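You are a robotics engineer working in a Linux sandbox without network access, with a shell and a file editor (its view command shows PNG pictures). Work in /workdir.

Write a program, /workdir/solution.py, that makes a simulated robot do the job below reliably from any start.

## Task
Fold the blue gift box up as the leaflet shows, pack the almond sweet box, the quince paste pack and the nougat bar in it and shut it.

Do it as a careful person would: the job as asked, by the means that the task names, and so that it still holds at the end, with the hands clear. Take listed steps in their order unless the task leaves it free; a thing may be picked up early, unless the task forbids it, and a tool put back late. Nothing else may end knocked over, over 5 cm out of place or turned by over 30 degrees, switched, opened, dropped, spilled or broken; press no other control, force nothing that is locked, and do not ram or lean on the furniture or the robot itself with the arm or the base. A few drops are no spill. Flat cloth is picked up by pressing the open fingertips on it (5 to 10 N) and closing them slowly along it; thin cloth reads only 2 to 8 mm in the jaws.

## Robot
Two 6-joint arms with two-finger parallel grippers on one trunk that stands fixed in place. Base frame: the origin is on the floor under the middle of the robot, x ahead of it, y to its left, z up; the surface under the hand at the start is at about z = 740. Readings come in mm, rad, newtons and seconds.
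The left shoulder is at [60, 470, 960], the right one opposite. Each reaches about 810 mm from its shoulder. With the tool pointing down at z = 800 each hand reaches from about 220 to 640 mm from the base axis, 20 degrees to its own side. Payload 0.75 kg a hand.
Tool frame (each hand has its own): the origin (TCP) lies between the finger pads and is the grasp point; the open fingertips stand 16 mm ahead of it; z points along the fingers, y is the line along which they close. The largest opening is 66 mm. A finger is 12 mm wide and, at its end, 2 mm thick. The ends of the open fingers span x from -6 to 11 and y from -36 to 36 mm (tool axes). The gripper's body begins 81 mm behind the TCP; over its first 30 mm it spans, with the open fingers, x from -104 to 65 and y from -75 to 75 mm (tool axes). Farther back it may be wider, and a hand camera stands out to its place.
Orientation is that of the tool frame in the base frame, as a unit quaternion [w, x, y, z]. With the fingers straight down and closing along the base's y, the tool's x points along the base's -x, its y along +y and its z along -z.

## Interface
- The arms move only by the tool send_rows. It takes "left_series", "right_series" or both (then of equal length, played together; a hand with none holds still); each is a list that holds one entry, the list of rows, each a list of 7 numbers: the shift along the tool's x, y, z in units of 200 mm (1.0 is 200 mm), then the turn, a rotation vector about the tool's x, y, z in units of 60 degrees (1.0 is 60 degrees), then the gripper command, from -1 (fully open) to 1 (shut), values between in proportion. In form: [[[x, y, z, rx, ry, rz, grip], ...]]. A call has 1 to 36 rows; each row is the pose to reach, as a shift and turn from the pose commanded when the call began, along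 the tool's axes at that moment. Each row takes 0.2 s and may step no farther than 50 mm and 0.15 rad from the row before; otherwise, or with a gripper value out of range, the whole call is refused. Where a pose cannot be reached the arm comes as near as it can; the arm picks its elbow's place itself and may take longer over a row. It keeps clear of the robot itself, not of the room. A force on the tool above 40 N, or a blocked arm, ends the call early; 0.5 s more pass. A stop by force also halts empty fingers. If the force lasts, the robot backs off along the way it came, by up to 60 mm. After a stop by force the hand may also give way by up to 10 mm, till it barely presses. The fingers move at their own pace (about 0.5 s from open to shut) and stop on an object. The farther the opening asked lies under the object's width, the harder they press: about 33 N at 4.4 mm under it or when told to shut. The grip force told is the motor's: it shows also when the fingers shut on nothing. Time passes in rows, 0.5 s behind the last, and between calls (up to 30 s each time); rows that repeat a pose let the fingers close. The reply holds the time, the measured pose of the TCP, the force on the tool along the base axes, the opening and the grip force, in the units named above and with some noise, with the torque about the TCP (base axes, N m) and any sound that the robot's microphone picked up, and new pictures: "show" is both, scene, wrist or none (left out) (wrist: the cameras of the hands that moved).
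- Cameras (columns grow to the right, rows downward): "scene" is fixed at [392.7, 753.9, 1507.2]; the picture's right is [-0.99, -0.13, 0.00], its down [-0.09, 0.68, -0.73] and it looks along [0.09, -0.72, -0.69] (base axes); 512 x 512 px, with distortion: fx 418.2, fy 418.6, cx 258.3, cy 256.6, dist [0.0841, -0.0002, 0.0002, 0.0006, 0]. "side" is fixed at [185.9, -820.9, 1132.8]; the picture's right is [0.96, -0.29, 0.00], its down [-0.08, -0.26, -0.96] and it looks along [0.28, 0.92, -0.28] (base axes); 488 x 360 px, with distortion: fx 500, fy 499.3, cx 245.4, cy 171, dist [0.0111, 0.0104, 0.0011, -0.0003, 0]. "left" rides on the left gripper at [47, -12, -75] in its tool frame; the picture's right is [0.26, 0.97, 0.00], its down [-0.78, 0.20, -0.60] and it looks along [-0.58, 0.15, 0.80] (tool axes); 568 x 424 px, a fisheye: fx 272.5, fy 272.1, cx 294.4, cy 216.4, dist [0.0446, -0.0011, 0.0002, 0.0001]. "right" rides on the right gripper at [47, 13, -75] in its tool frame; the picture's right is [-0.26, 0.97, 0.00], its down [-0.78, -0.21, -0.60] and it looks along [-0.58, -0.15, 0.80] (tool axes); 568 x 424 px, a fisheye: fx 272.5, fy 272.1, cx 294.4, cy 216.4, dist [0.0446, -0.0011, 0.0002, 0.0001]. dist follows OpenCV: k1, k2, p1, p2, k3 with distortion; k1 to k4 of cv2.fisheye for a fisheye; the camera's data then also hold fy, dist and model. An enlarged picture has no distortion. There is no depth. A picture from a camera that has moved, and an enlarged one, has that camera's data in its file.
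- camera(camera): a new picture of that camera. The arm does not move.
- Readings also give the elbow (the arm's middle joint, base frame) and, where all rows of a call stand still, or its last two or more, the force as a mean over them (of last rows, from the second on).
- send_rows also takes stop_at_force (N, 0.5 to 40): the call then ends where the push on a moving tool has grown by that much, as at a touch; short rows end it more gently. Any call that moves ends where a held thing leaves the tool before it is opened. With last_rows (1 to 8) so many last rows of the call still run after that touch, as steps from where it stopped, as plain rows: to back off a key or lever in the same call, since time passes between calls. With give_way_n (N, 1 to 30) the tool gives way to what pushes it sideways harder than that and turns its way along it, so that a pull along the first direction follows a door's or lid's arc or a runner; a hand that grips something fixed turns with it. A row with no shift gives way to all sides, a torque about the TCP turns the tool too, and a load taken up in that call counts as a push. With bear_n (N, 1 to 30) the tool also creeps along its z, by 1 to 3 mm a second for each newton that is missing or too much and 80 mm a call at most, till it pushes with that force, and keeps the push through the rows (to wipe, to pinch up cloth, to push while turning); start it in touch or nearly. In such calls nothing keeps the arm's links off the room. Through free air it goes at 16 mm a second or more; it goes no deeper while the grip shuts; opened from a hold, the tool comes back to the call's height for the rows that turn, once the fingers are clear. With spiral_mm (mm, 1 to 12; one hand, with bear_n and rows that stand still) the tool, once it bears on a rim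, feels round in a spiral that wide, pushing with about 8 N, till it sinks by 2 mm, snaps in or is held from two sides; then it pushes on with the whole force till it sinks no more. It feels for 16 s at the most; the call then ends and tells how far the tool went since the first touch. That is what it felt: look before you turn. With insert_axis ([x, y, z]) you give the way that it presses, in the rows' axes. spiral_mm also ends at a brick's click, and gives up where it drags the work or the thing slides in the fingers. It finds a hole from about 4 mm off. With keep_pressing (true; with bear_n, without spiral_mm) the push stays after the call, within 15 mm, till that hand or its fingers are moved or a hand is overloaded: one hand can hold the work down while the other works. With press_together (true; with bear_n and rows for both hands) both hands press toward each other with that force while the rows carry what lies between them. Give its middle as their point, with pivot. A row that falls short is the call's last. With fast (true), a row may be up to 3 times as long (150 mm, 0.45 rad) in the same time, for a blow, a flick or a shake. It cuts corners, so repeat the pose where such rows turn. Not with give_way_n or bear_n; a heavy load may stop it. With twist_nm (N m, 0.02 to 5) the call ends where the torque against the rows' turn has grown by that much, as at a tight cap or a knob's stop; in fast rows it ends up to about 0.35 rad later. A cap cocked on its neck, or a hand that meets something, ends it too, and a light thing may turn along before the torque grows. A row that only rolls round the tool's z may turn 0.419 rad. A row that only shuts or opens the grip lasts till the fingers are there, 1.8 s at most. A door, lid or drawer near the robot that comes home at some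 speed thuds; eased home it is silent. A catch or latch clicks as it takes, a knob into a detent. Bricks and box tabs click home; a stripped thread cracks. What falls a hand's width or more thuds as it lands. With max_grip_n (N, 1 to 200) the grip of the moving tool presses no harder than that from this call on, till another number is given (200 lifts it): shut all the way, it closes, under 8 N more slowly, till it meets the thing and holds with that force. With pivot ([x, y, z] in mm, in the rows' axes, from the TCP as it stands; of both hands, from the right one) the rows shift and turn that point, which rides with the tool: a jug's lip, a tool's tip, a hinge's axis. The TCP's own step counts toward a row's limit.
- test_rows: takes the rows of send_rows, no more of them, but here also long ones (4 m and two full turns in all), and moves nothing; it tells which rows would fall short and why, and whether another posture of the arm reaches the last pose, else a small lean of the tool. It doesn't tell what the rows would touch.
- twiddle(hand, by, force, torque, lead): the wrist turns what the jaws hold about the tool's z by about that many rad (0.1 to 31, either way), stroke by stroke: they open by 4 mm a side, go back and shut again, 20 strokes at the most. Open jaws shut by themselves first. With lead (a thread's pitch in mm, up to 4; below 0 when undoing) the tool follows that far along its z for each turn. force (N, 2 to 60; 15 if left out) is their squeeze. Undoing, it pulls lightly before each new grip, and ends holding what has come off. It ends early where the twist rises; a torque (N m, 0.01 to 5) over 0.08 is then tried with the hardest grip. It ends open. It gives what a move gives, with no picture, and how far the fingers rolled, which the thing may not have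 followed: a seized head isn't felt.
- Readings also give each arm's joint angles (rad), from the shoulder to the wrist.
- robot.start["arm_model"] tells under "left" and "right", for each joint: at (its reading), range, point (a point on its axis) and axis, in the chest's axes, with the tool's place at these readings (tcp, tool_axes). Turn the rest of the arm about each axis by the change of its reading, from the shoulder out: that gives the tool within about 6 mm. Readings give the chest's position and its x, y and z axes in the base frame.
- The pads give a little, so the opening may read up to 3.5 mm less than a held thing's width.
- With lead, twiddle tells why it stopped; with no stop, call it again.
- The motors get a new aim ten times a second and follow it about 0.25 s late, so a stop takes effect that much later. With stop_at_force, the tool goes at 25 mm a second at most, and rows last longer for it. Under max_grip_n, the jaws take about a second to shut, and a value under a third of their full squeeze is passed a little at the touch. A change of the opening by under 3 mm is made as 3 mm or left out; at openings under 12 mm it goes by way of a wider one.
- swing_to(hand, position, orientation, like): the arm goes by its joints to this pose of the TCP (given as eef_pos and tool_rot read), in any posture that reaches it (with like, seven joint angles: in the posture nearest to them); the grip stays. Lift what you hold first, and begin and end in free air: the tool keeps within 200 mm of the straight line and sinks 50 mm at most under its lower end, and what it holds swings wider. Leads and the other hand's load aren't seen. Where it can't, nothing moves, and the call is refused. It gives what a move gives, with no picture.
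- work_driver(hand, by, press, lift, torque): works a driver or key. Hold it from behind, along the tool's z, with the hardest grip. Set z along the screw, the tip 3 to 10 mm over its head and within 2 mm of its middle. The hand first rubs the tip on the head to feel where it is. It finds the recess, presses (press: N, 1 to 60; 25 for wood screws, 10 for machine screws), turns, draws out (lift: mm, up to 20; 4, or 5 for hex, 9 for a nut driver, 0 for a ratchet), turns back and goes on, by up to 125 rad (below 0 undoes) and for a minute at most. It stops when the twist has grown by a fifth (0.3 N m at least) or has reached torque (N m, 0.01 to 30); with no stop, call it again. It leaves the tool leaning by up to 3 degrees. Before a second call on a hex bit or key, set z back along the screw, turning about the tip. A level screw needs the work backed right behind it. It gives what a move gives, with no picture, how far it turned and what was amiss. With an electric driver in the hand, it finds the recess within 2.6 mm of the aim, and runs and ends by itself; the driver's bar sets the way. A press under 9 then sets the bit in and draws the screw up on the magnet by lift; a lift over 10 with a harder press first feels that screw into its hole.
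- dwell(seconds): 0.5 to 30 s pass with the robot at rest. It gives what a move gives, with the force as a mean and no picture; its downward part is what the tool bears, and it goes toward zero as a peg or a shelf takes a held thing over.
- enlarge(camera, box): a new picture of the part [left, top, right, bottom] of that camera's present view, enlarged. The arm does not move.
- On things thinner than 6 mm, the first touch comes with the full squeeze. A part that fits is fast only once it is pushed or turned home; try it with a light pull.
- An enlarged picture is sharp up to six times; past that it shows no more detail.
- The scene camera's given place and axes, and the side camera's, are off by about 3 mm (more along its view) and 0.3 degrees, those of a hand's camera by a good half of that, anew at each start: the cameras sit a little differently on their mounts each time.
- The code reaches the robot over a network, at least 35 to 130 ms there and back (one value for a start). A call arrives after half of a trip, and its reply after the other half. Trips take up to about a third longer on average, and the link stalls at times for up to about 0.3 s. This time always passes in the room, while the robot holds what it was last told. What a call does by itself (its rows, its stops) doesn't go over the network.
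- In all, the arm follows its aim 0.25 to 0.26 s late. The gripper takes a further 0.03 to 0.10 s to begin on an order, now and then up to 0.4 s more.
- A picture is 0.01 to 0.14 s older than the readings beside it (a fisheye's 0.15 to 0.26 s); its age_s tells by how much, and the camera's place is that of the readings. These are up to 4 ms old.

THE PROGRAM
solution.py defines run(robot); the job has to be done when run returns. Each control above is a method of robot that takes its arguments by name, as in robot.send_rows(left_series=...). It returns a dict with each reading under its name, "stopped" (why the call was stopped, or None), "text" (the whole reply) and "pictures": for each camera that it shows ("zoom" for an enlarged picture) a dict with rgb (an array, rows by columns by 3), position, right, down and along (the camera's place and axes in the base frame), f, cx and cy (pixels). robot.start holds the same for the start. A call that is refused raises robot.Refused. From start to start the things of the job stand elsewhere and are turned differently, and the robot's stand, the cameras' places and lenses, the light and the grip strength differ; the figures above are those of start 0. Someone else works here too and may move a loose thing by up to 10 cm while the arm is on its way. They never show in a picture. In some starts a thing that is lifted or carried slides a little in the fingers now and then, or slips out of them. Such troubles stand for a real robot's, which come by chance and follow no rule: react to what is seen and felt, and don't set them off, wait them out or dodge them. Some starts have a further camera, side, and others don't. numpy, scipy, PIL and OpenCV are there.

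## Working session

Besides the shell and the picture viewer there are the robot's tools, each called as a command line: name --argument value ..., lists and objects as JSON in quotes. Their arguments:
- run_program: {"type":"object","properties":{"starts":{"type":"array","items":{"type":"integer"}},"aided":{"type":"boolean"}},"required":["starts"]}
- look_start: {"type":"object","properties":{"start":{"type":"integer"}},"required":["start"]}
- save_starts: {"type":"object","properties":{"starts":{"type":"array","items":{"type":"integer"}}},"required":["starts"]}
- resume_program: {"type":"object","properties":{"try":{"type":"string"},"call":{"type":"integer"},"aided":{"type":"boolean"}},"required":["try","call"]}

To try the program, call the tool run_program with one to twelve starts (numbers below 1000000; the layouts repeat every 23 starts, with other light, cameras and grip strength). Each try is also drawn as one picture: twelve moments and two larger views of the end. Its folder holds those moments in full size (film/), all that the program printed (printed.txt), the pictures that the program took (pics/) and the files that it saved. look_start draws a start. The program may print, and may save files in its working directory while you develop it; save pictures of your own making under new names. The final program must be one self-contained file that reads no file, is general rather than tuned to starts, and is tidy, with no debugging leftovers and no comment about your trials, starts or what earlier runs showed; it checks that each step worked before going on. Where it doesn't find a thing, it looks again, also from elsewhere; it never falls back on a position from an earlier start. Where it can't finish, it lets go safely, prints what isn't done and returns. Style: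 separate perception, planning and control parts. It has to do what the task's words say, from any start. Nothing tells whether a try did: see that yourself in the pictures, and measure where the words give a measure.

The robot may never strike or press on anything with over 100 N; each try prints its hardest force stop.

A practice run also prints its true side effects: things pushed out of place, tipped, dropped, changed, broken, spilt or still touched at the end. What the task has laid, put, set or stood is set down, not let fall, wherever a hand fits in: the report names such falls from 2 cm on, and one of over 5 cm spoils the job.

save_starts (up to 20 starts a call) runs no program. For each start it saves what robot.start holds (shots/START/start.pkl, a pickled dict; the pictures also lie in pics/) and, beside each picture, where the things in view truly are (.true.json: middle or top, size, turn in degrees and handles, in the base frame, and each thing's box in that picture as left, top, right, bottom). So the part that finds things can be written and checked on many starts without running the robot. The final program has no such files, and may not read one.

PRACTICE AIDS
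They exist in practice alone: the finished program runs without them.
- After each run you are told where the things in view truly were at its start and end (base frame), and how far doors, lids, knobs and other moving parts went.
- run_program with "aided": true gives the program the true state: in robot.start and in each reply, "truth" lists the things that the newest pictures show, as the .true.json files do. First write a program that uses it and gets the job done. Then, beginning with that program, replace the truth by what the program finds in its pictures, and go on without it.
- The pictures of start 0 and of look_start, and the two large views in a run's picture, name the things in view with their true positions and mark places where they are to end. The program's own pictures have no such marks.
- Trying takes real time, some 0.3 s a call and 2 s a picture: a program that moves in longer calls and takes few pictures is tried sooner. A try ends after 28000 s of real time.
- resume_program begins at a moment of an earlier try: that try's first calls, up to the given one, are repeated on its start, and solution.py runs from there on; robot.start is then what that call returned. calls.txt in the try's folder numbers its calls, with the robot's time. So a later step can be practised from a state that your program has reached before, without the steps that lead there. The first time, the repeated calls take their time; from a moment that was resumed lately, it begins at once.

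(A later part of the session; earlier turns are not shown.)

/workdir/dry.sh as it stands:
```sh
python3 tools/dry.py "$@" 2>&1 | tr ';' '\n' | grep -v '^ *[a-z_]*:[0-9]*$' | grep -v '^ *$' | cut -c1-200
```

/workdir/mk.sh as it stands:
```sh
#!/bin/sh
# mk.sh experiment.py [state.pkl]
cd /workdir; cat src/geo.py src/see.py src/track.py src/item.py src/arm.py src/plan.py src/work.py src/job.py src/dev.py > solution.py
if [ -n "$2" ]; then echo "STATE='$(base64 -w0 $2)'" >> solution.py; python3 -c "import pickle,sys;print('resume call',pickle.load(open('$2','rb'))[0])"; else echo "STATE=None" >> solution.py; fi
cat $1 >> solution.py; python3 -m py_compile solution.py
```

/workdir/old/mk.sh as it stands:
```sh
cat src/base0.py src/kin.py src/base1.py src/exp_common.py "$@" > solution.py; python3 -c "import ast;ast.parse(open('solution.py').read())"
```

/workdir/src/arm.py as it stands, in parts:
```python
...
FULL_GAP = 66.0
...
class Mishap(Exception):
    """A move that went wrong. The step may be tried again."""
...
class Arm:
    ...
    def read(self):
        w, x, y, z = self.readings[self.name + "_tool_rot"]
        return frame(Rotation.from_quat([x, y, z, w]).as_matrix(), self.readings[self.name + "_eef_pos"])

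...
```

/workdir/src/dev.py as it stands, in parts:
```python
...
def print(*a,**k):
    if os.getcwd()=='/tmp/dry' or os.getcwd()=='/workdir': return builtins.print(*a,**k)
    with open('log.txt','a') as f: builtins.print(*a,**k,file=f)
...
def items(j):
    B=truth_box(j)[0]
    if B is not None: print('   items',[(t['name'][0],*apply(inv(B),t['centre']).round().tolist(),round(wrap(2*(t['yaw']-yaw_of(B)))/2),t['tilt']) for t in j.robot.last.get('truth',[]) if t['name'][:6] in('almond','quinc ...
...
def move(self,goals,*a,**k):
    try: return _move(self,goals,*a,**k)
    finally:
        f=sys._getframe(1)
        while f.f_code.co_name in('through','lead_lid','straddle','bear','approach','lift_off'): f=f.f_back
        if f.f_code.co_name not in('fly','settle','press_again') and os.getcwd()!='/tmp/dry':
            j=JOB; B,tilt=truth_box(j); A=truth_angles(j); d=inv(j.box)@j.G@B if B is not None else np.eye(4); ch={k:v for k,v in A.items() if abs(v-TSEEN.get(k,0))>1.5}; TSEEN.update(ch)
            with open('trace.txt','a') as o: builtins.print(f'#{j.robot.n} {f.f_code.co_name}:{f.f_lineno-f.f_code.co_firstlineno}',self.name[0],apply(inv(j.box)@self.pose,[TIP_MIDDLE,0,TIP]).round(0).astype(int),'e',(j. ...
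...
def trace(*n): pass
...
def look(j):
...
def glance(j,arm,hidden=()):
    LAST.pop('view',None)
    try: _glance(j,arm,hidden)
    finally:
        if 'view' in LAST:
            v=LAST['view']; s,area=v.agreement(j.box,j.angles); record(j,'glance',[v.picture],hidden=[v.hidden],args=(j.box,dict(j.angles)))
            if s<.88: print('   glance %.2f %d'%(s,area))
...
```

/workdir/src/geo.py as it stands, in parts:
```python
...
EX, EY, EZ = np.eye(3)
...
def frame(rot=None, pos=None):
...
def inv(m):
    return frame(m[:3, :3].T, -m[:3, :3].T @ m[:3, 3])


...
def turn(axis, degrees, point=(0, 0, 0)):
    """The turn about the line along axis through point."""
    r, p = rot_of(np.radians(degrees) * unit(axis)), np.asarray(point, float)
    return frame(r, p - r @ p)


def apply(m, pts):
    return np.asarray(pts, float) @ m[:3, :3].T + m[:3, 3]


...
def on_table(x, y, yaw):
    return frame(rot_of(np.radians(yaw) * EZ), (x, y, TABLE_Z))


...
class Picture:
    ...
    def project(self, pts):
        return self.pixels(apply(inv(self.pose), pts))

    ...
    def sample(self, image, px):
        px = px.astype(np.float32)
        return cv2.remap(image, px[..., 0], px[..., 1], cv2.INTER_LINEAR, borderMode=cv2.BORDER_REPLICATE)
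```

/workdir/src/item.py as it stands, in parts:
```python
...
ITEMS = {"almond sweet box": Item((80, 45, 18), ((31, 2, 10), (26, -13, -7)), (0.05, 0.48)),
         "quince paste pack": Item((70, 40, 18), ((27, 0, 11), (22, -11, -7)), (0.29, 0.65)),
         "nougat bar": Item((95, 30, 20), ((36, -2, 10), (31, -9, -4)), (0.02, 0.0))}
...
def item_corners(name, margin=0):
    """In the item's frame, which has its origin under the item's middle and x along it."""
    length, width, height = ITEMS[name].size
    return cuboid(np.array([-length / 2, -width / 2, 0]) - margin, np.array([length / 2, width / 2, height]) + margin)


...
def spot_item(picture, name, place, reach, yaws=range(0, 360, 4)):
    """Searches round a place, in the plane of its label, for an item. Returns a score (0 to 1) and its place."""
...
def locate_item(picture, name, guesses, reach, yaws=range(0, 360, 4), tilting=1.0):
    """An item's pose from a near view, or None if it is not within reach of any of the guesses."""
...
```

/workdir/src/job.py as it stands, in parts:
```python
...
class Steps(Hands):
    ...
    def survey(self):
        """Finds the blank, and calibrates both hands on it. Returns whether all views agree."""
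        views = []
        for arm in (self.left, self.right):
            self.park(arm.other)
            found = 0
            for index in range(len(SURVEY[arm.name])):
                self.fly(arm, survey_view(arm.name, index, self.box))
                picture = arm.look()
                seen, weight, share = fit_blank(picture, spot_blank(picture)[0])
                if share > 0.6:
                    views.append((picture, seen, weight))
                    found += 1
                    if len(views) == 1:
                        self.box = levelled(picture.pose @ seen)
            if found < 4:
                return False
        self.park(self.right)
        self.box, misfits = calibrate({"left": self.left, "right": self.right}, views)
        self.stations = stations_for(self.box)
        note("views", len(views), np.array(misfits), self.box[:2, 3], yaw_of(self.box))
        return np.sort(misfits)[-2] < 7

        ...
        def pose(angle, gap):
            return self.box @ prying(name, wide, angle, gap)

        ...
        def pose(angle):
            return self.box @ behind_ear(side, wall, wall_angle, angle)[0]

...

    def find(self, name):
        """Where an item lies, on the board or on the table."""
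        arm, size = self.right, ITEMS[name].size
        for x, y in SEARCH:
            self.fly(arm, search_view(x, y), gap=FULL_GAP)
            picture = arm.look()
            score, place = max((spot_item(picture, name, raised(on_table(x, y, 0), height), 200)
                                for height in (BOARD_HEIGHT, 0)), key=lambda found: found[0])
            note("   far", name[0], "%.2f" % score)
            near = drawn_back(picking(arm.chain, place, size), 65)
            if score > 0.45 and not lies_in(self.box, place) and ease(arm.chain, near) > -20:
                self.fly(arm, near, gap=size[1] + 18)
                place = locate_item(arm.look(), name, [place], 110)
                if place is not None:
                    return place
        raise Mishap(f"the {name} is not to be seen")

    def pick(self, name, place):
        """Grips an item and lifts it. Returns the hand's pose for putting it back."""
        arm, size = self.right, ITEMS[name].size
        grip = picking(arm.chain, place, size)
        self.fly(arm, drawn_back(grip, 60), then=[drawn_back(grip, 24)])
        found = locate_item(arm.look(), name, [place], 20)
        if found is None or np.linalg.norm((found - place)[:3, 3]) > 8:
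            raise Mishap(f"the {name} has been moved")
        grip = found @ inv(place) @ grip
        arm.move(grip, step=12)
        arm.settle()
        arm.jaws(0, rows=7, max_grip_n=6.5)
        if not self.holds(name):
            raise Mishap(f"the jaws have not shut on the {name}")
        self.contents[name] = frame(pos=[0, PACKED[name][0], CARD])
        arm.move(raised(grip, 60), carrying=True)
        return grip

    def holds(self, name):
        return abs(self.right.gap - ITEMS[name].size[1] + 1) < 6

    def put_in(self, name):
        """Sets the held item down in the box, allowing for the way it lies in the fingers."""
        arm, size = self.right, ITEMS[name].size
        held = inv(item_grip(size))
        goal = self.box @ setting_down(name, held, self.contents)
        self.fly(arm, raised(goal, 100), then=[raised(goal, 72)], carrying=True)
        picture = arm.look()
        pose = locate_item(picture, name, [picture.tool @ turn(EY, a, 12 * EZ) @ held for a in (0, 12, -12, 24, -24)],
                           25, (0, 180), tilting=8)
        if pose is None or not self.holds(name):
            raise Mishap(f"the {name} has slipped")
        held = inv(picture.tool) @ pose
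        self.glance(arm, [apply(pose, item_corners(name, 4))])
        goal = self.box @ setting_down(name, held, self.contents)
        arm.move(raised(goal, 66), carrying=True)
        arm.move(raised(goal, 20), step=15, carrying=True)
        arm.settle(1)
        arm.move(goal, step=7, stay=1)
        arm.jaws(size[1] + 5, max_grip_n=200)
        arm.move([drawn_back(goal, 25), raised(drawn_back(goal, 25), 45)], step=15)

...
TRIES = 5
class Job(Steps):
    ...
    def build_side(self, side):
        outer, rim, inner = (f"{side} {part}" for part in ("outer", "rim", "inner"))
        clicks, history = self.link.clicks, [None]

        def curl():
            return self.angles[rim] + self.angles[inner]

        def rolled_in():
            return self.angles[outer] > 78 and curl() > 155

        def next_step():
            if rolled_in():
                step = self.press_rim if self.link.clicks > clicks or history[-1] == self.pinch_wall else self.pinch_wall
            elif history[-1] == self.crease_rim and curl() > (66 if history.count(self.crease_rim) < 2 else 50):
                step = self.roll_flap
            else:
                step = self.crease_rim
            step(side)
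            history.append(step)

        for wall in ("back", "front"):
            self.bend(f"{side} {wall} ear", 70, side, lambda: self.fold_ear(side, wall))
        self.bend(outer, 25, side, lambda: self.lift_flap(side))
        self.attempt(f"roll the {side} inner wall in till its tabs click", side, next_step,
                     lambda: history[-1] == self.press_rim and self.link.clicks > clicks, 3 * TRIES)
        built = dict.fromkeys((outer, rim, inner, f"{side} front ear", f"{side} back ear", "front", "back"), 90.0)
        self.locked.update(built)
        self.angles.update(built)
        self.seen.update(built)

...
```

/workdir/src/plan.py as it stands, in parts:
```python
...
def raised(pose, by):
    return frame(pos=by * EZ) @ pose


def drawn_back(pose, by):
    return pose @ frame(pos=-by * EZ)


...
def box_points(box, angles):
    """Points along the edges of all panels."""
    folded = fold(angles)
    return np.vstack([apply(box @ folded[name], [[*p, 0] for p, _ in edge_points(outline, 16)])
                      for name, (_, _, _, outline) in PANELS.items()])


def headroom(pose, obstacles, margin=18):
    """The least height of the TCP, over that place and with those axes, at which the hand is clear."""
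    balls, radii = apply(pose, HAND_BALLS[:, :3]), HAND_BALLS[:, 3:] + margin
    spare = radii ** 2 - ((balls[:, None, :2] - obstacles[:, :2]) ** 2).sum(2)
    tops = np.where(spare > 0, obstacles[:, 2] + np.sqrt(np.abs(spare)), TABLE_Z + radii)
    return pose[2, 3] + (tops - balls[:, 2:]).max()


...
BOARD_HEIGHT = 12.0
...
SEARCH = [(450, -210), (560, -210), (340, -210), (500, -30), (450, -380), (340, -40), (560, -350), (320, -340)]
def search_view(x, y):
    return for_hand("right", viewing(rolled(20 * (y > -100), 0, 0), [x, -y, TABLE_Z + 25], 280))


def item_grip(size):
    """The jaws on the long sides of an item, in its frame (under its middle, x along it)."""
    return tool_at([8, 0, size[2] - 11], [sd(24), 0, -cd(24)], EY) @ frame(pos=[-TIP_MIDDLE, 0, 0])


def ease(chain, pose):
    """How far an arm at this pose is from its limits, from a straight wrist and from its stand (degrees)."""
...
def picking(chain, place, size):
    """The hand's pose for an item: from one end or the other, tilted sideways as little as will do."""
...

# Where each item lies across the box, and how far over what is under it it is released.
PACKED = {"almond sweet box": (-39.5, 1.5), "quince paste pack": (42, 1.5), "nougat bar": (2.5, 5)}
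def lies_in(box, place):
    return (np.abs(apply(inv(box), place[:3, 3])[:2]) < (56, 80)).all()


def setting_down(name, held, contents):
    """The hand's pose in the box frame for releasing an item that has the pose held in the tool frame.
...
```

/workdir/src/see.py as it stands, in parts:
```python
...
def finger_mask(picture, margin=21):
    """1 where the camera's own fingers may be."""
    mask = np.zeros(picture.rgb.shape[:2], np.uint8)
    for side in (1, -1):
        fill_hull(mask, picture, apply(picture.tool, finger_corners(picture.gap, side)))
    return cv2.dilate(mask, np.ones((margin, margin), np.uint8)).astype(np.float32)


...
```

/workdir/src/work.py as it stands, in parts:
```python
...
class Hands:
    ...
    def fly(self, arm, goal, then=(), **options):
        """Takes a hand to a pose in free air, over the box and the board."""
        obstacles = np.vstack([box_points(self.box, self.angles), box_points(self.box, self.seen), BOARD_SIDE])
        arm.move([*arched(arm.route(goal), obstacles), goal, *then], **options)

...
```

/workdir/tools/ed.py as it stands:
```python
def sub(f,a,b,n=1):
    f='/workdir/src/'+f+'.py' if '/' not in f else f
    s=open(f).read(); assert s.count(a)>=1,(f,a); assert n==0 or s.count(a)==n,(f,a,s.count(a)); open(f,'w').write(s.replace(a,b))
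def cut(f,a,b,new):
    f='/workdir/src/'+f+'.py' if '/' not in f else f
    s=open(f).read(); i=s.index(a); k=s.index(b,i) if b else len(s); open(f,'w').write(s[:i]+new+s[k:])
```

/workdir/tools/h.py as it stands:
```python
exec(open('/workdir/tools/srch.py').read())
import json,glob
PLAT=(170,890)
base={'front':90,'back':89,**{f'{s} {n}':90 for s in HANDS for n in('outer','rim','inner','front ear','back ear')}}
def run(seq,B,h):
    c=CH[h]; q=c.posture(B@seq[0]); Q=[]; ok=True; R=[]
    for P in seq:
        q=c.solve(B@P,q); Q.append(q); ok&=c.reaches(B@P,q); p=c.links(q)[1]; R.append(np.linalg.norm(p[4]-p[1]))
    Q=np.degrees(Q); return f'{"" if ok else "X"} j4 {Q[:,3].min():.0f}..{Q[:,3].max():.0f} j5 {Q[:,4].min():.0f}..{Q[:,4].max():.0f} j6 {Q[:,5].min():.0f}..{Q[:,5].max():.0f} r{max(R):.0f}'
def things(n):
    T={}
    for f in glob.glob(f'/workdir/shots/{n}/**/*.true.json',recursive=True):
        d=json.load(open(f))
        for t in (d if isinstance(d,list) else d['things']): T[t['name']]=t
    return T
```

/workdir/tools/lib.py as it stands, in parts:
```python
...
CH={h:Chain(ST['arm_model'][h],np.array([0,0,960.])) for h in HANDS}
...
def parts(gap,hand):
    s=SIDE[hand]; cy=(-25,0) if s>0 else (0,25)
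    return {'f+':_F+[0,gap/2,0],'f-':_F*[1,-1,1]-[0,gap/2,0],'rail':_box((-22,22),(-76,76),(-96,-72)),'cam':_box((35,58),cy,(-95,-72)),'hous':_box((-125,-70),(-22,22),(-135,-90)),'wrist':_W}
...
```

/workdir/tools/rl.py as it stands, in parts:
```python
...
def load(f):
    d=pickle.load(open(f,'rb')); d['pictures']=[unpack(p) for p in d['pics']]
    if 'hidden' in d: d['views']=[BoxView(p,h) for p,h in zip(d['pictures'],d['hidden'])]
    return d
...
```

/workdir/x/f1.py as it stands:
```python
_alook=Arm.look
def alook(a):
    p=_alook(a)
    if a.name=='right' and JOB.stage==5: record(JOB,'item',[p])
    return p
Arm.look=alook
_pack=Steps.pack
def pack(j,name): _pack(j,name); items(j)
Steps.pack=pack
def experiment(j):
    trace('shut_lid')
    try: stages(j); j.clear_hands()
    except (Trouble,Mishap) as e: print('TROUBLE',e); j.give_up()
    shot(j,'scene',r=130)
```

```bash
cd /workdir; python3 - <<'E'
exec(open('/workdir/tools/ed.py').read())
cut('job','''            if rolled_in():
''','''            elif history[-1] == self.crease_rim and''','''            if self.link.clicks > clicks and history[-1] != self.press_rim:
                step = self.press_rim
            elif rolled_in():
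                step = self.press_rim if history[-1] == self.pinch_wall else self.pinch_wall
''')
sub('job','''lambda: history[-1] == self.press_rim and self.link.clicks > clicks, 3 * TRIES)''','''lambda: history[-1] == self.press_rim and self.link.clicks > clicks and rolled_in(), 3 * TRIES)''')
E
cat > tools/it1.py <<'E'
exec(open('/workdir/tools/rl.py').read().split("if __name__")[0])
from multiprocessing import Pool
cv2.setNumThreads(1); R=[]
def note(*a): R.append(a[2])
def one(f):
    d=load(f); p=d['pictures'][0]; out=[]
    for name,(P,tilt) in d['items'].items():
        c=apply(P,[0,0,18]); dist=np.linalg.norm(c-p.pose[:3,3]); px=p.project(apply(P,item_corners(name)))
        if tilt>3 or dist>215 or not p.holds(px[:],-8).all() or (p.sample(finger_mask(p,1),px[None])>.5).sum()>1: continue
        q=locate_item(p,name,[P@frame(pos=[5,-4,0])],25)
        s=R[-1]; sat=(p.sample(p.rgb,p.project(apply(P,np.mgrid[-30:31:3,-14:15:3,18:19].reshape(3,-1).T))[None]).min(-1)>215).mean()
        out.append((f[9:],name[0],int(dist),s,round(sat,2),None if q is None else round(np.linalg.norm((q-P)[:2,3]),1)))
    return out
if __name__=='__main__':
    O=sum(Pool(2).map(one,sorted(glob.glob('runs/07[1-9]_start*/item_*.pkl'))),[])
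    for o in O:
        if o[-1] is None or o[-1]>5 or o[4]>.03: print(*o)
    print(len(O),'min score',sorted(o[3] for o in O)[:12])
E
python3 tools/it1.py
```

```text
start0/item_0588.pkl n 155 0.52 0.82 0.27 2.5
start0/item_0591.pkl n 117 0.53 0.85 0.3 2.5
start0/item_0597.pkl a 158 0.30 0.50 0.0 None
start0/item_0599.pkl a 158 0.30 0.54 0.0 None
start0/item_0607.pkl a 161 0.44 0.69 0.13 2.1
start1/item_0623.pkl n 147 0.60 0.90 0.56 1.4
start1/item_0626.pkl n 111 0.58 0.90 0.1 1.2
start1/item_0634.pkl a 154 0.29 0.32 0.2 None
start1/item_0636.pkl a 154 0.28 0.35 0.11 None
start11/item_0561.pkl a 159 0.44 0.70 0.22 2.1
start11/item_0609.pkl n 158 0.67 0.91 0.55 4.2
start11/item_0612.pkl n 116 0.64 0.94 0.61 4.5
start11/item_0620.pkl a 159 0.34 0.38 0.51 None
start11/item_0622.pkl a 159 0.34 0.39 0.7 None
start11/item_0631.pkl a 168 0.37 0.56 0.23 None
start5/item_0561.pkl a 151 0.48 0.62 0.1 2.6
start5/item_0596.pkl a 171 0.47 0.66 0.05 3.9
start5/item_0611.pkl n 151 0.62 0.93 0.49 2.9
start5/item_0614.pkl n 114 0.59 0.90 0.28 2.9
start5/item_0621.pkl a 159 0.27 0.34 0.0 None
start5/item_0623.pkl a 159 0.27 0.30 0.0 None
start5/item_0632.pkl a 165 0.41 0.70 0.1 None
start8/item_0513.pkl q 176 0.35 0.00 0.51 None
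start8/item_0516.pkl q 121 0.44 0.18 0.37 None
start8/item_0580.pkl a 166 0.45 0.66 0.1 1.2
start8/item_0603.pkl a 153 0.34 0.42 0.01 None
start8/item_0605.pkl a 153 0.34 0.42 0.01 None
start8/item_0612.pkl a 164 0.41 0.64 0.25 None
75 min score ['0.27 0.30', '0.27 0.34', '0.28 0.35', '0.29 0.32', '0.30 0.50', '0.30 0.54', '0.34 0.38', '0.34 0.39', '0.34 0.42', '0.34 0.42', '0.35 0.00', '0.37 0.56']
```

```bash
cd /workdir; cat > /tmp/a.py <<'E'
exec(open('/workdir/tools/rl.py').read().split("if __name__")[0])
ims=[load('runs/071_'+f+'.pkl')['pictures'][0].rgb[...,::-1] for f in('start8/item_0513','start8/item_0516','start8/item_0510','start11/item_0620')]
cv2.imwrite('view/m.png',np.vstack([np.hstack(ims[:2]),np.hstack(ims[2:])]))
E
python3 /tmp/a.py; sed -n '/== 4/,/== 5/p' runs/071_start8/log.txt
```

```text
== 4 t=1029
#506 339,111,50 0.97  e(2 1 -0) LBE=90
   far a 0.50
   item a 0.78 1.00
   item a 0.78 0.97
   item a 0.72 0.95
   item a 0.40 0.40
   items [('a', 4.0, -37.0, 12.0, 0, 0), ('q', -214.0, -213.0, 21.0, 85, 0), ('n', -293.0, -215.0, 22.0, -85, 0)]
#547 340,111,50 0.90x4  e(2 0 -0) 
   items [('a', 4.0, -37.0, 12.0, 0, 0), ('q', -214.0, -213.0, 21.0, 85, 0), ('n', -293.0, -215.0, 22.0, -85, 0)]
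#554 340,111,50 0.96  e(3 1 -0) 
   far q 0.75
   item q 0.74 1.00
   item q 0.75 1.00
   item q 0.64 0.93
   item q 0.62 1.00
   items [('a', 4.0, -37.0, 12.0, 0, 0), ('q', 5.0, 41.0, 12.0, 1, 0), ('n', -293.0, -215.0, 22.0, -85, 0)]
#587 340,111,50 0.96  e(3 0 -0) 
   far n 0.52
   item n 0.60 1.00
   item n 0.61 0.90
   item n 0.63 0.91
   item n 0.49 0.69
   items [('a', 3.0, -43.0, 12.0, 0, 0), ('q', 4.0, 46.0, 12.0, 1, 0), ('n', 4.0, 2.0, 13.0, 0, 0)]
#619 341,113,50 0.95  e(2 0 0) 
== 5 t=1261
```

View /workdir/view/m.png

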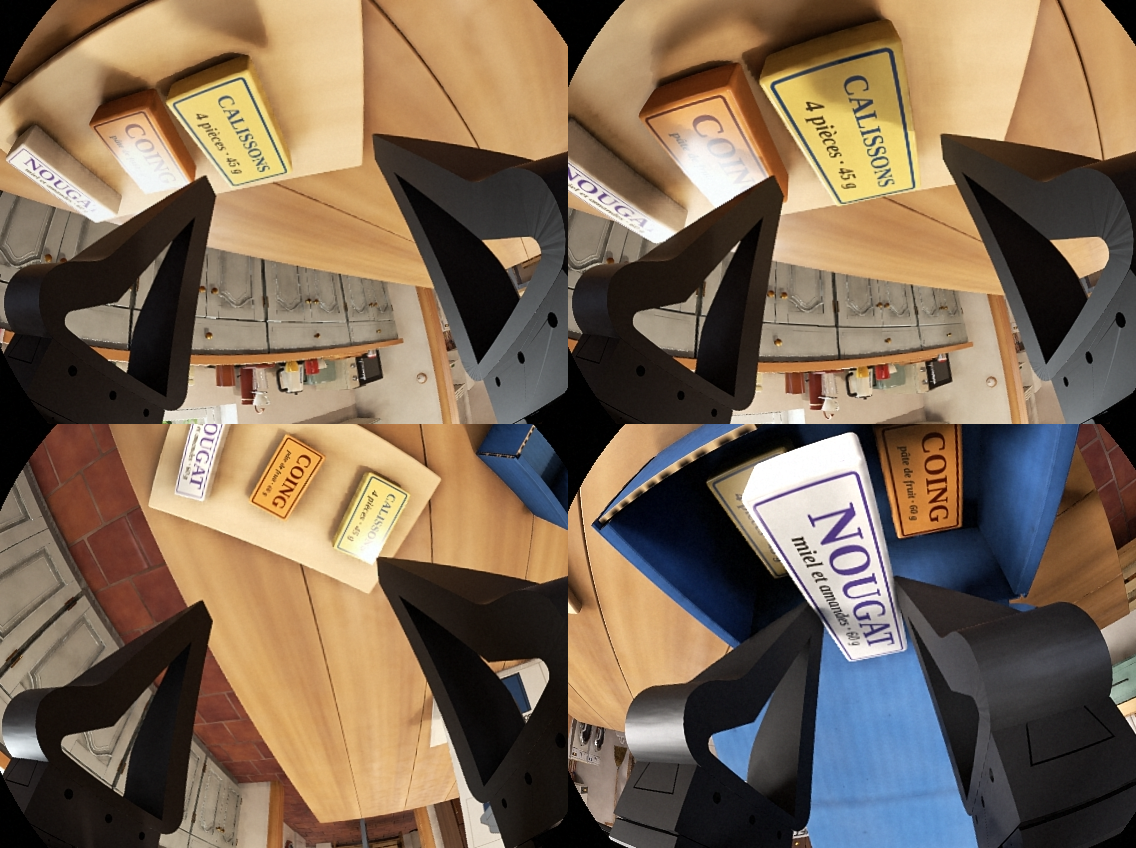

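```bash
cd /workdir; python3 - <<'E'
exec(open('/workdir/tools/ed.py').read())
sub('plan','''# Where each item lies across''','''def item_views(chain, place, size, obstacles):
    """Poses for a close look at an item. They differ in tilt, because a glossy label may glare."""
    first = inv(place) @ drawn_back(picking(chain, place, size), 65)
    tilts = [(EX, 0), (EX, 26), (EX, -26), (first[:3, 1], 24), (first[:3, 1], -20)]
    poses = [place @ turn(axis, angle, size[2] * EZ) @ first for axis, angle in tilts]
    return [pose for pose in poses if ease(chain, pose) > -5 and headroom(pose, obstacles, 0) < pose[2, 3]]


# Where each item lies across''')
cut('job','''            near = drawn_back(picking(''','''        raise Mishap(f"the {name} is not to be seen")''','''            if score > 0.41 and not lies_in(self.box, place):
                for pose in item_views(arm.chain, place, size, box_points(self.box, self.angles))[:3]:
                    self.fly(arm, pose, gap=size[1] + 18)
                    found = locate_item(arm.look(), name, [place], 110)
                    if found is not None:
                        return found
''')
cut('job','''        found = locate_item(arm.look(), name, [place], 20)''','''        arm.move(grip, step=12)''','''        picture = arm.look()
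        found = locate_item(picture, name, [place], 20)
        if found is None and spot_item(picture, name, place, 3, (0, 180))[0] > 0.27:
            found = place
        if found is None or np.linalg.norm((found - place)[:3, 3]) > 8:
            raise Mishap(f"the {name} has been moved")
        grip = found @ inv(place) @ grip
''')
cut('job','''    def put_in(self''','''        goal = self.box @ setting_down(name, held, self.contents)
        arm.move(raised(goal, 66)''','''    def find_in_hand(self, name, held, over):
        """How the item lies in the fingers. The hand is over the box."""
        arm = self.right
        for up, tilt in ((0, 0), (25, 18), (25, -18)):
            if tilt:
                arm.move(raised(over, up) @ turn(EX, tilt), carrying=True)
            picture = arm.look()
            pose = locate_item(picture, name, [picture.tool @ turn(EY, a, 12 * EZ) @ held for a in (0, 12, -12, 24, -24)],
                               25, (0, 180), tilting=8)
            if pose is not None and self.holds(name):
                self.glance(arm, [apply(pose, item_corners(name, 4))])
                return inv(picture.tool) @ pose
        raise Mishap(f"the {name} has slipped")

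    def put_in(self, name):
        """Sets the held item down in the box, allowing for the way it lies in the fingers."""
        arm, size = self.right, ITEMS[name].size
        held = inv(item_grip(size))
        over = raised(self.box @ setting_down(name, held, self.contents), 72)
        self.fly(arm, raised(over, 28), then=[over], carrying=True)
        held = self.find_in_hand(name, held, over)
''')
E
cat > /tmp/a.py <<'E'
exec(open('/workdir/tools/h.py').read())
A={**base,'lid':-33,'tuck':10}; B=on_table(337,111,50); O=box_points(B,A); c=CH['right']
for n in range(23):
    T=things(n); s=f'{n:2d}'
    for k in ITEMS:
        t=T[k]; P=raised(on_table(*t['centre'][:2],t['yaw']),12); g=picking(c,P,ITEMS[k].size); V=item_views(c,P,ITEMS[k].size,O)
        d=min(np.linalg.norm(apply(p,np.vstack(list(parts(60,'right').values()))[::7])[:,None]-O,axis=2).min() for p in(g,raised(g,60)))
        s+=f' | {len(V)} {"" if V and np.allclose(V[0],drawn_back(g,65)) else "!"} e{ease(c,g):.0f} d{d:.0f}'
    print(s)
E
python3 /tmp/a.py
cat > /tmp/b.py <<'E'
exec(open('/workdir/tools/rl.py').read().split("if __name__")[0])
for f in sorted(glob.glob('runs/071_start8/item_*.pkl'))[:12]+sorted(glob.glob('runs/071_start1/item_*.pkl'))[:12]:
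    d=load(f); p=d['pictures'][0]; s=f[9:]
    for name,(P,t) in d['items'].items():
        if np.linalg.norm(apply(P,[0,0,18])-p.pose[:3,3])<150 and P[2,3]<756 and t<3:
            s+=f' {name[0]} '+' '.join('%.2f'%spot_item(p,name,P@frame(pos=[x,y,0])@turn(EZ,a),3,(0,180))[0] for x,y,a in((0,0,0),(0,0,4),(0,12,0),(0,-20,0),(25,0,0),(0,45,0),(0,0,25),(-50,0,0)))
    if len(s)>25: print(s)
E
python3 /tmp/b.py
```

```text
 0 | 5  e23 d268 | 5  e13 d182 | 5  e11 d121
 1 | 5  e32 d170 | 4  e20 d143 | 4  e10 d100
 2 | 4  e14 d106 | 5  e11 d194 | 5  e8 d251
 3 | 5  e26 d19 | 4  e32 d88 | 4  e31 d177
 4 | 5  e35 d263 | 4  e24 d283 | 4  e8 d310
 5 | 4  e18 d107 | 4  e13 d182 | 5  e10 d275
 6 | 5  e11 d78 | 5  e16 d91 | 5  e21 d149
 7 | 5  e21 d170 | 5  e9 d96 | 5  e7 d71
 8 | 5  e27 d70 | 5  e37 d121 | 4  e31 d214
 9 | 4  e26 d304 | 5  e31 d303 | 4  e24 d323
10 | 5  e17 d208 | 4  e31 d130 | 4  e25 d53
11 | 5  e28 d176 | 5  e30 d164 | 4  e14 d182
12 | 4  e22 d286 | 2  e13 d179 | 3  e13 d138
13 | 5  e30 d210 | 5  e35 d235 | 4  e23 d276
14 | 3  e9 d265 | 4  e22 d222 | 4  e32 d190
15 | 5  e8 d253 | 4  e22 d174 | 4  e24 d94
16 | 3  e12 d110 | 4  e8 d187 | 5  e10 d258
17 | 4  e16 d115 | 5  e29 d126 | 4  e35 d166
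18 | 5  e10 d150 | 5  e14 d217 | 5  e23 d297
19 | 3  e21 d192 | 4  e15 d161 | 5  e14 d133
20 | 5  e25 d257 | 4  e19 d220 | 5  e16 d189
21 | 4  e19 d156 | 3  e21 d99 | 4  e33 d107
22 | 3  e10 d47 | 5  e9 d110 | 5  e22 d157
start8/item_0516.pkl a 0.76 0.60 0.76 0.76 0.54 0.29 0.14 0.16 q 0.11 0.12 0.24 0.31 0.10 0.24 0.10 0.18
start8/item_0561.pkl q 0.75 0.59 0.75 0.75 0.49 0.21 0.22 0.15
start8/item_0564.pkl q 0.72 0.60 0.72 0.72 0.50 0.18 0.23 0.14 n 0.30 0.27 0.30 0.30 0.00 0.29 0.24 0.42
start1/item_0534.pkl a 0.75 0.57 0.75 0.75 0.48 0.30 0.13 0.29
start1/item_0537.pkl a 0.76 0.61 0.76 0.76 0.49 0.26 0.14 0.27 q 0.57 0.53 0.57 0.57 0.32 0.24 0.25 0.18
start1/item_0578.pkl q 0.00 0.00 0.00 0.00 0.00 0.05 0.00 0.00
start1/item_0585.pkl q 0.71 0.62 0.71 0.71 0.47 0.18 0.23 0.16
start1/item_0588.pkl q 0.70 0.61 0.70 0.70 0.49 0.16 0.23 0.14 n 0.37 0.35 0.37 0.37 0.05 0.35 0.30 0.40
```

```bash
cd /workdir; python3 - <<'E'
exec(open('/workdir/tools/ed.py').read())
cut('job','''    def find(self, name):''','''        arm.move(grip, step=12)''','''    def inspect(self, name, place):
        """An item's pose from a close look at a place, or None if it is not near there."""
        arm, size = self.right, ITEMS[name].size
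        for pose in item_views(arm.chain, place, size, box_points(self.box, self.angles))[:3]:
            self.fly(arm, pose, gap=size[1] + 18)
            found = locate_item(arm.look(), name, [place], 110)
            if found is not None:
                return found
        return None

    def find(self, name):
        """Where an item lies, on the board or on the table."""
        for x, y in SEARCH:
            self.fly(self.right, search_view(x, y), gap=FULL_GAP)
            picture = self.right.look()
            score, place = max((spot_item(picture, name, raised(on_table(x, y, 0), height), 200)
                                for height in (BOARD_HEIGHT, 0)), key=lambda found: found[0])
            note("   far", name[0], "%.2f" % score)
            place = self.inspect(name, place) if score > 0.41 and not lies_in(self.box, place) else None
            if place is not None:
                return place
        raise Mishap(f"the {name} is not to be seen")

    def pick(self, name, place):
        """Grips an item and lifts it. Returns the hand's pose for putting it back."""
        arm, size = self.right, ITEMS[name].size
        grip = picking(arm.chain, place, size)
        self.fly(arm, drawn_back(grip, 60), then=[drawn_back(grip, 24)])
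        found = locate_item(arm.look(), name, [place], 20)
        if found is None:
            arm.move(drawn_back(grip, 60))
            found = self.inspect(name, place)
            self.fly(arm, drawn_back(grip, 60))
        if found is None or np.linalg.norm((found - place)[:3, 3]) > 8:
            raise Mishap(f"the {name} has been moved")
        grip = found @ inv(place) @ grip
''')
E
sh mk.sh x/f1.py; BOARD=-60 sh dry.sh | tail -22
```

```text
== 4 t=699
   DRY ['slide:4', 'bring:9'] right hous/RW 8
   far a 0.90
   DRY ['pick:4', 'pack:2'] right f+/board 6 | right f-/board 5
   DRY ['pick:13', 'pack:2'] right f+/board 0 | right f-/board 0
   DRY ['jaws:2', 'pick:15'] right f+/board 0 | right f-/board 0
   far q 0.90
   DRY ['pick:13', 'pack:2'] right f+/board 0 | right f-/board 0
   DRY ['settle:3', 'pick:14'] right f+/board 0 | right f-/board 0
   DRY ['settle:3', 'pick:14'] right f+/board 0 | right f-/board 0
   DRY ['jaws:2', 'pick:15'] right f+/board 0 | right f-/board 0
   DRY ['put_in:9', 'pack:4'] right rail/front 7
   DRY ['settle:3', 'put_in:10'] right rail/front 6
   far n 0.90
   DRY ['pick:13', 'pack:2'] right f+/board 0 | right f-/board 0
   DRY ['jaws:2', 'pick:15'] right f+/board 0 | right f-/board 0
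== 5 t=843
   DRY ['start_wing:6', 'wing:4'] left cam/other cam 18
== 6 t=1017
   DRY ['lead_lid:3', 'lead_tuck_in:14'] left rail/plat 23
== 7 t=1059
time 1062.3000000000814
```

run_program --starts '[9,10,7,12]' --aided true

```text
start 9: the program ran to its end; ended at 166 s after 95 calls; force stops 0; side effects: none; picture: runs/072_start9/film.png
truly, at the start (base frame, mm): blue gift box middle [333.0, 51.0, 741.0], turned -66.0 degrees; almond sweet box middle [384.0, -351.0, 761.0], turned 99.0 degrees; blue gift box inside top [337.0, 52.0, 743.0], turned -66.0 degrees; quince paste pack middle [471.0, -341.0, 761.0], turned 90.0 degrees; nougat bar middle [550.0, -332.0, 762.0], turned 100.0 degrees; blue gift box back wall middle [414.0, 86.0, 741.0], turned to -0.0 degrees (shut 90.0, open 0.0); blue gift box right outer wall middle [382.0, -59.0, 741.0], turned to -0.0 degrees (shut 90.0, open 0.0); blue gift box front wall middle [253.0, 15.0, 741.0], turned to 0.0 degrees (shut 90.0, open 0.0); blue gift box right back ear middle [457.0, -15.0, 741.0], turned to 0.0 degrees (shut 90.0, open 0.0); blue gift box right front ear middle [299.0, -85.0, 741.0], turned to -0.0 degrees (shut 90.0, open 0.0); blue gift box right wall top middle [396.0, -91.0, 741.0], turned to 0.0 degrees (shut 90.0, open 0.0); blue gift box left outer wall middle [285.0, 160.0, 741.0], turned to -0.0 degrees (shut 90.0, open 0.0); blue gift box left back ear middle [368.0, 186.0, 741.0], turned to 0.0 degrees (shut 90.0, open 0.0); sweets board middle [466.0, -342.0, 746.0], turned 96.0 degrees; blue gift box lid middle [493.0, 121.0, 741.0], turned to -0.0 degrees (shut 90.0, open 0.0); blue gift box left front ear middle [209.0, 116.0, 741.0], turned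 to -0.0 degrees (shut 90.0, open 0.0)
truly, at the end (base frame, mm): blue gift box middle [355.0, 147.0, 742.0], turned -88.0 degrees; almond sweet box middle [384.0, -351.0, 761.0], turned 99.0 degrees; blue gift box inside top [359.0, 147.0, 743.0], turned -88.0 degrees; quince paste pack middle [471.0, -341.0, 761.0], turned 90.0 degrees; nougat bar middle [550.0, -332.0, 762.0], turned 100.0 degrees; blue gift box left inner wall middle [347.0, 334.0, 753.0], turned to 22.5 degrees (shut 90.0, open 0.0); blue gift box left wall top middle [348.0, 302.0, 742.0], turned to -1.0 degrees (shut 90.0, open 0.0); blue gift box left outer wall middle [350.0, 267.0, 742.0], turned to 0.1 degrees (shut 90.0, open 0.0); blue gift box left front ear middle [264.0, 254.0, 742.0], turned to 0.1 degrees (shut 90.0, open 0.0); sweets board middle [466.0, -342.0, 746.0], turned 96.0 degrees; blue gift box left back ear middle [437.0, 261.0, 742.0], turned to 0.2 degrees (shut 90.0, open 0.0); blue gift box front wall middle [267.0, 144.0, 742.0], turned to 0.2 degrees (shut 90.0, open 0.0); blue gift box left lid wing middle [525.0, 254.0, 742.0], turned to 0.0 degrees (shut 90.0, open 0.0); blue gift box back wall middle [443.0, 151.0, 742.0], turned to 0.0 degrees (shut 90.0, open 0.0); blue gift box lid middle [529.0, 154.0, 742.0], turned to -0.0 degrees (shut 90.0, open 0.0)
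truly, parts that move: blue gift box back wall turns from 90 (shut) to 0 (open) degrees: -0 at the start, -0 to -0 on the way, 0 at the end; blue gift box right outer wall turns from 90 (shut) to 0 (open) degrees: -0 at the start, -0.1 to 0.1 on the way, 0.1 at the end; blue gift box front wall turns from 90 (shut) to 0 (open) degrees: 0 at the start, 0 to 0.2 on the way, 0.2 at the end; blue gift box right back ear turns from 90 (shut) to 0 (open) degrees: 0 at the start, 0 to 0 on the way, 0 at the end; blue gift box right front ear turns from 90 (shut) to 0 (open) degrees: -0 at the start, -0 to -0 on the way, 0 at the end; blue gift box right wall top turns from 90 (shut) to 0 (open) degrees: 0 at the start, -0.2 to 0 on the way, -0.2 at the end; blue gift box left outer wall turns from 90 (shut) to 0 (open) degrees: -0 at the start, -0.1 to 0.1 on the way, 0.1 at the end; blue gift box left back ear turns from 90 (shut) to 0 (open) degrees: 0 at the start, 0 to 0.2 on the way, 0.2 at the end
stage 1 ['TROUBLE the left arm does not reach where it has to go']

start 10: the program ran to its end; ended at 209 s after 125 calls; force stops 0; side effects: none; picture: runs/072_start10/film.png
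truly, at the start (base frame, mm): blue gift box middle [304.0, 183.0, 741.0], turned -67.0 degrees; almond sweet box middle [316.0, -270.0, 761.0], turned -180.0 degrees; blue gift box inside top [308.0, 185.0, 743.0], turned -67.0 degrees; quince paste pack middle [321.0, -183.0, 761.0], turned 171.0 degrees; nougat bar middle [325.0, -103.0, 762.0], turned -179.0 degrees; blue gift box right outer wall middle [351.0, 73.0, 741.0], turned to -0.0 degrees (shut 90.0, open 0.0); blue gift box front wall middle [224.0, 149.0, 741.0], turned to 0.0 degrees (shut 90.0, open 0.0); blue gift box back wall middle [385.0, 218.0, 741.0], turned to -0.0 degrees (shut 90.0, open 0.0); blue gift box right front ear middle [268.0, 48.0, 741.0], turned to -0.0 degrees (shut 90.0, open 0.0); blue gift box right back ear middle [427.0, 116.0, 741.0], turned to 0.0 degrees (shut 90.0, open 0.0); blue gift box right wall top middle [365.0, 41.0, 741.0], turned to 0.0 degrees (shut 90.0, open 0.0); blue gift box right inner wall middle [378.0, 9.0, 741.0], turned to 0.0 degrees (shut 90.0, open 0.0); sweets board middle [320.0, -188.0, 746.0], turned 177.0 degrees; blue gift box left outer wall middle [257.0, 293.0, 741.0], turned to -0.0 degrees (shut 90.0, open 0.0); blue gift box left front ear middle [181.0, 250.0, 741.0], turned to -0.0 degrees (shut 90.0, open 0.0); blue gift box left back ear middle [341.0, 318.0, 741.0], turned to 0.0 degrees (shut 90.0, open 0.0)
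truly, at the end (base frame, mm): blue gift box middle [340.0, 233.0, 742.0], turned -89.0 degrees; almond sweet box middle [316.0, -270.0, 761.0], turned -180.0 degrees; blue gift box inside top [344.0, 233.0, 743.0], turned -89.0 degrees; quince paste pack middle [321.0, -183.0, 761.0], turned 171.0 degrees; nougat bar middle [325.0, -103.0, 762.0], turned -179.0 degrees; blue gift box left inner wall middle [335.0, 420.0, 752.0], turned to 21.5 degrees (shut 90.0, open 0.0); blue gift box left outer wall middle [337.0, 353.0, 742.0], turned to 0.1 degrees (shut 90.0, open 0.0); blue gift box left wall top middle [336.0, 388.0, 742.0], turned to -1.1 degrees (shut 90.0, open 0.0); blue gift box left back ear middle [424.0, 345.0, 742.0], turned to 0.3 degrees (shut 90.0, open 0.0); blue gift box left front ear middle [250.0, 341.0, 742.0], turned to 0.1 degrees (shut 90.0, open 0.0); blue gift box back wall middle [428.0, 235.0, 742.0], turned to -0.0 degrees (shut 90.0, open 0.0); blue gift box left lid wing middle [512.0, 337.0, 742.0], turned to 0.5 degrees (shut 90.0, open 0.0); blue gift box front wall middle [252.0, 231.0, 742.0], turned to 0.2 degrees (shut 90.0, open 0.0); blue gift box lid middle [514.0, 237.0, 742.0], turned to 0.0 degrees (shut 90.0, open 0.0); blue gift box right back ear middle [429.0, 125.0, 742.0], turned to 0.1 degrees (shut 90.0, open 0.0); blue gift box right outer wall middle [342.0, 113.0, 742.0], turned to 0.0 degrees (shut 90.0, open 0.0)
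truly, parts that move: blue gift box right outer wall turns from 90 (shut) to 0 (open) degrees: -0 at the start, -0.1 to -0 on the way, 0 at the end; blue gift box front wall turns from 90 (shut) to 0 (open) degrees: 0 at the start, 0 to 0.2 on the way, 0.2 at the end; blue gift box back wall turns from 90 (shut) to 0 (open) degrees: -0 at the start, -0.1 to -0 on the way, -0 at the end; blue gift box right front ear turns from 90 (shut) to 0 (open) degrees: -0 at the start, -0 to -0 on the way, 0 at the end; blue gift box right back ear turns from 90 (shut) to 0 (open) degrees: 0 at the start, 0 to 0.1 on the way, 0.1 at the end; blue gift box right wall top turns from 90 (shut) to 0 (open) degrees: 0 at the start, -1.3 to 1.1 on the way, -0.7 at the end; blue gift box right inner wall turns from 90 (shut) to 0 (open) degrees: 0 at the start, 0 to 55.7 on the way, 21.9 at the end; blue gift box left outer wall turns from 90 (shut) to 0 (open) degrees: -0 at the start, -0.1 to 0.1 on the way, 0.1 at the end
stage 1 []

start 7: the program ran to its end; ended at 186 s after 108 calls; force stops 0; side effects: none; picture: runs/072_start7/film.png
truly, at the start (base frame, mm): blue gift box middle [398.0, 234.0, 741.0], turned -79.0 degrees; almond sweet box middle [513.0, -158.0, 761.0], turned -115.0 degrees; blue gift box inside top [402.0, 235.0, 743.0], turned -79.0 degrees; quince paste pack middle [436.0, -118.0, 761.0], turned -124.0 degrees; nougat bar middle [365.0, -81.0, 762.0], turned -114.0 degrees; blue gift box left back ear middle [463.0, 358.0, 741.0], turned to 0.0 degrees (shut 90.0, open 0.0); blue gift box left outer wall middle [376.0, 352.0, 741.0], turned to -0.0 degrees (shut 90.0, open 0.0); blue gift box back wall middle [485.0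, 250.0, 741.0], turned to -0.0 degrees (shut 90.0, open 0.0); blue gift box left wall top middle [369.0, 386.0, 741.0], turned to 0.0 degrees (shut 90.0, open 0.0); blue gift box left inner wall middle [363.0, 420.0, 741.0], turned to 0.0 degrees (shut 90.0, open 0.0); blue gift box left front ear middle [292.0, 326.0, 741.0], turned to -0.0 degrees (shut 90.0, open 0.0); blue gift box left lid wing middle [551.0, 365.0, 741.0], turned to 0.0 degrees (shut 90.0, open 0.0); blue gift box front wall middle [312.0, 217.0, 741.0], turned to 0.0 degrees (shut 90.0, open 0.0); blue gift box lid middle [569.0, 266.0, 741.0], turned to -0.0 degrees (shut 90.0, open 0.0); blue gift box right back ear middle [504.0, 142.0, 741.0], turned to 0.0 degrees (shut 90.0, open 0.0); blue gift box right outer wall middle [420.0, 116.0, 741.0], turned to -0.0 degrees (shut 90.0, open 0.0)
truly, at the end (base frame, mm): blue gift box middle [350.0, 246.0, 742.0], turned -88.0 degrees; almond sweet box middle [513.0, -158.0, 761.0], turned -115.0 degrees; blue gift box inside top [354.0, 246.0, 743.0], turned -88.0 degrees; quince paste pack middle [436.0, -118.0, 761.0], turned -124.0 degrees; nougat bar middle [365.0, -81.0, 762.0], turned -114.0 degrees; blue gift box left inner wall middle [343.0, 433.0, 753.0], turned to 22.0 degrees (shut 90.0, open 0.0); blue gift box left outer wall middle [345.0, 366.0, 742.0], turned to 0.1 degrees (shut 90.0, open 0.0); blue gift box left wall top middle [344.0, 401.0, 742.0], turned to -1.1 degrees (shut 90.0, open 0.0); blue gift box left back ear middle [432.0, 359.0, 742.0], turned to 0.2 degrees (shut 90.0, open 0.0); blue gift box left front ear middle [259.0, 353.0, 742.0], turned to 0.1 degrees (shut 90.0, open 0.0); blue gift box back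 wall middle [438.0, 249.0, 742.0], turned to -0.0 degrees (shut 90.0, open 0.0); blue gift box left lid wing middle [521.0, 353.0, 742.0], turned to 0.4 degrees (shut 90.0, open 0.0); blue gift box front wall middle [262.0, 243.0, 742.0], turned to 0.1 degrees (shut 90.0, open 0.0); blue gift box lid middle [524.0, 252.0, 742.0], turned to 0.0 degrees (shut 90.0, open 0.0); blue gift box right back ear middle [440.0, 139.0, 742.0], turned to 0.2 degrees (shut 90.0, open 0.0); blue gift box right outer wall middle [354.0, 126.0, 742.0], turned to 0.0 degrees (shut 90.0, open 0.0)
truly, parts that move: blue gift box left back ear turns from 90 (shut) to 0 (open) degrees: 0 at the start, 0 to 0.2 on the way, 0.2 at the end; blue gift box left outer wall turns from 90 (shut) to 0 (open) degrees: -0 at the start, -0.1 to 0.1 on the way, 0.1 at the end; blue gift box back wall turns from 90 (shut) to 0 (open) degrees: -0 at the start, -0.1 to -0 on the way, -0 at the end; blue gift box left wall top turns from 90 (shut) to 0 (open) degrees: 0 at the start, -1.1 to 0.4 on the way, -1.1 at the end; blue gift box left inner wall turns from 90 (shut) to 0 (open) degrees: 0 at the start, 0 to 55.5 on the way, 22 at the end; blue gift box left front ear turns from 90 (shut) to 0 (open) degrees: -0 at the start, -0 to 0.1 on the way, 0.1 at the end; blue gift box left lid wing turns from 90 (shut) to 0 (open) degrees: 0 at the start, 0 to 0.4 on the way, 0.4 at the end; blue gift box front wall turns from 90 (shut) to 0 (open) degrees: 0 at the start, 0 to 0.1 on the way, 0.1 at the end
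stage 1 []

start 12: the program ran to its end; ended at 188 s after 109 calls; force stops 0; side effects: none; picture: runs/072_start12/film.png
truly, at the start (base frame, mm): blue gift box middle [402.0, 135.0, 741.0], turned -71.0 degrees; almond sweet box middle [540.0, -279.0, 761.0], turned -117.0 degrees; blue gift box inside top [406.0, 137.0, 743.0], turned -71.0 degrees; quince paste pack middle [465.0, -236.0, 761.0], turned -126.0 degrees; nougat bar middle [396.0, -196.0, 762.0], turned -116.0 degrees; blue gift box front wall middle [319.0, 107.0, 741.0], turned to 0.0 degrees (shut 90.0, open 0.0); blue gift box left front ear middle [284.0, 211.0, 741.0], turned to -0.0 degrees (shut 90.0, open 0.0); blue gift box right front ear middle [356.0, 3.0, 741.0], turned to -0.0 degrees (shut 90.0, open 0.0); blue gift box left outer wall middle [363.0, 249.0, 741.0], turned to -0.0 degrees (shut 90.0, open 0.0); blue gift box right outer wall middle [442.0, 22.0, 741.0], turned to -0.0 degrees (shut 90.0, open 0.0); blue gift box back wall middle [486.0, 164.0, 741.0], turned to -0.0 degrees (shut 90.0, open 0.0); blue gift box left wall top middle [352.0, 282.0, 741.0], turned to 0.0 degrees (shut 90.0, open 0.0); blue gift box right wall top middle [453.0, -11.0, 741.0], turned to 0.0 degrees (shut 90.0, open 0.0); blue gift box left back ear middle [448.0, 268.0, 741.0], turned to 0.0 degrees (shut 90.0, open 0.0); blue gift box right back ear middle [520.0, 60.0, 741.0], turned to 0.0 degrees (shut 90.0, open 0.0); blue gift box left inner wall middle [340.0, 314.0, 741.0], turned to 0.0 degrees (shut 90.0, open 0.0)
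truly, at the end (base frame, mm): blue gift box middle [343.0, 184.0, 742.0], turned -89.0 degrees; almond sweet box middle [540.0, -279.0, 761.0], turned -117.0 degrees; blue gift box inside top [347.0, 184.0, 743.0], turned -89.0 degrees; quince paste pack middle [465.0, -236.0, 761.0], turned -126.0 degrees; nougat bar middle [396.0, -196.0, 762.0], turned -116.0 degrees; blue gift box left inner wall middle [338.0, 371.0, 753.0], turned to 22.2 degrees (shut 90.0, open 0.0); blue gift box left outer wall middle [340.0, 304.0, 742.0], turned to 0.1 degrees (shut 90.0, open 0.0); blue gift box left wall top middle [339.0, 339.0, 742.0], turned to -1.4 degrees (shut 90.0, open 0.0); blue gift box left back ear middle [427.0, 296.0, 742.0], turned to 0.2 degrees (shut 90.0, open 0.0); blue gift box left front ear middle [253.0, 292.0, 742.0], turned to 0.1 degrees (shut 90.0, open 0.0); blue gift box back wall middle [431.0, 186.0, 742.0], turned to -0.0 degrees (shut 90.0, open 0.0); blue gift box front wall middle [255.0, 182.0, 742.0], turned to 0.1 degrees (shut 90.0, open 0.0); blue gift box left lid wing middle [515.0, 289.0, 742.0], turned to 0.3 degrees (shut 90.0, open 0.0); blue gift box lid middle [517.0, 189.0, 742.0], turned to 0.0 degrees (shut 90.0, open 0.0); blue gift box right outer wall middle [346.0, 64.0, 742.0], turned to 0.0 degrees (shut 90.0, open 0.0); blue gift box right back ear middle [432.0, 76.0, 742.0], turned to 0.1 degrees (shut 90.0, open 0.0)
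truly, parts that move: blue gift box front wall turns from 90 (shut) to 0 (open) degrees: 0 at the start, 0 to 0.1 on the way, 0.1 at the end; blue gift box left front ear turns from 90 (shut) to 0 (open) degrees: -0 at the start, -0 to 0.1 on the way, 0.1 at the end; blue gift box right front ear turns from 90 (shut) to 0 (open) degrees: -0 at the start, -0 to -0 on the way, 0 at the end; blue gift box left outer wall turns from 90 (shut) to 0 (open) degrees: -0 at the start, -0.2 to 0.1 on the way, 0.1 at the end; blue gift box right outer wall turns from 90 (shut) to 0 (open) degrees: -0 at the start, -0.2 to 0.1 on the way, 0 at the end; blue gift box back wall turns from 90 (shut) to 0 (open) degrees: -0 at the start, -0.1 to -0 on the way, -0 at the end; blue gift box left wall top turns from 90 (shut) to 0 (open) degrees: 0 at the start, -2.1 to 1.1 on the way, -1.4 at the end; blue gift box right wall top turns from 90 (shut) to 0 (open) degrees: 0 at the start, -1.8 to 2 on the way, -0.6 at the end
stage 1 []
```

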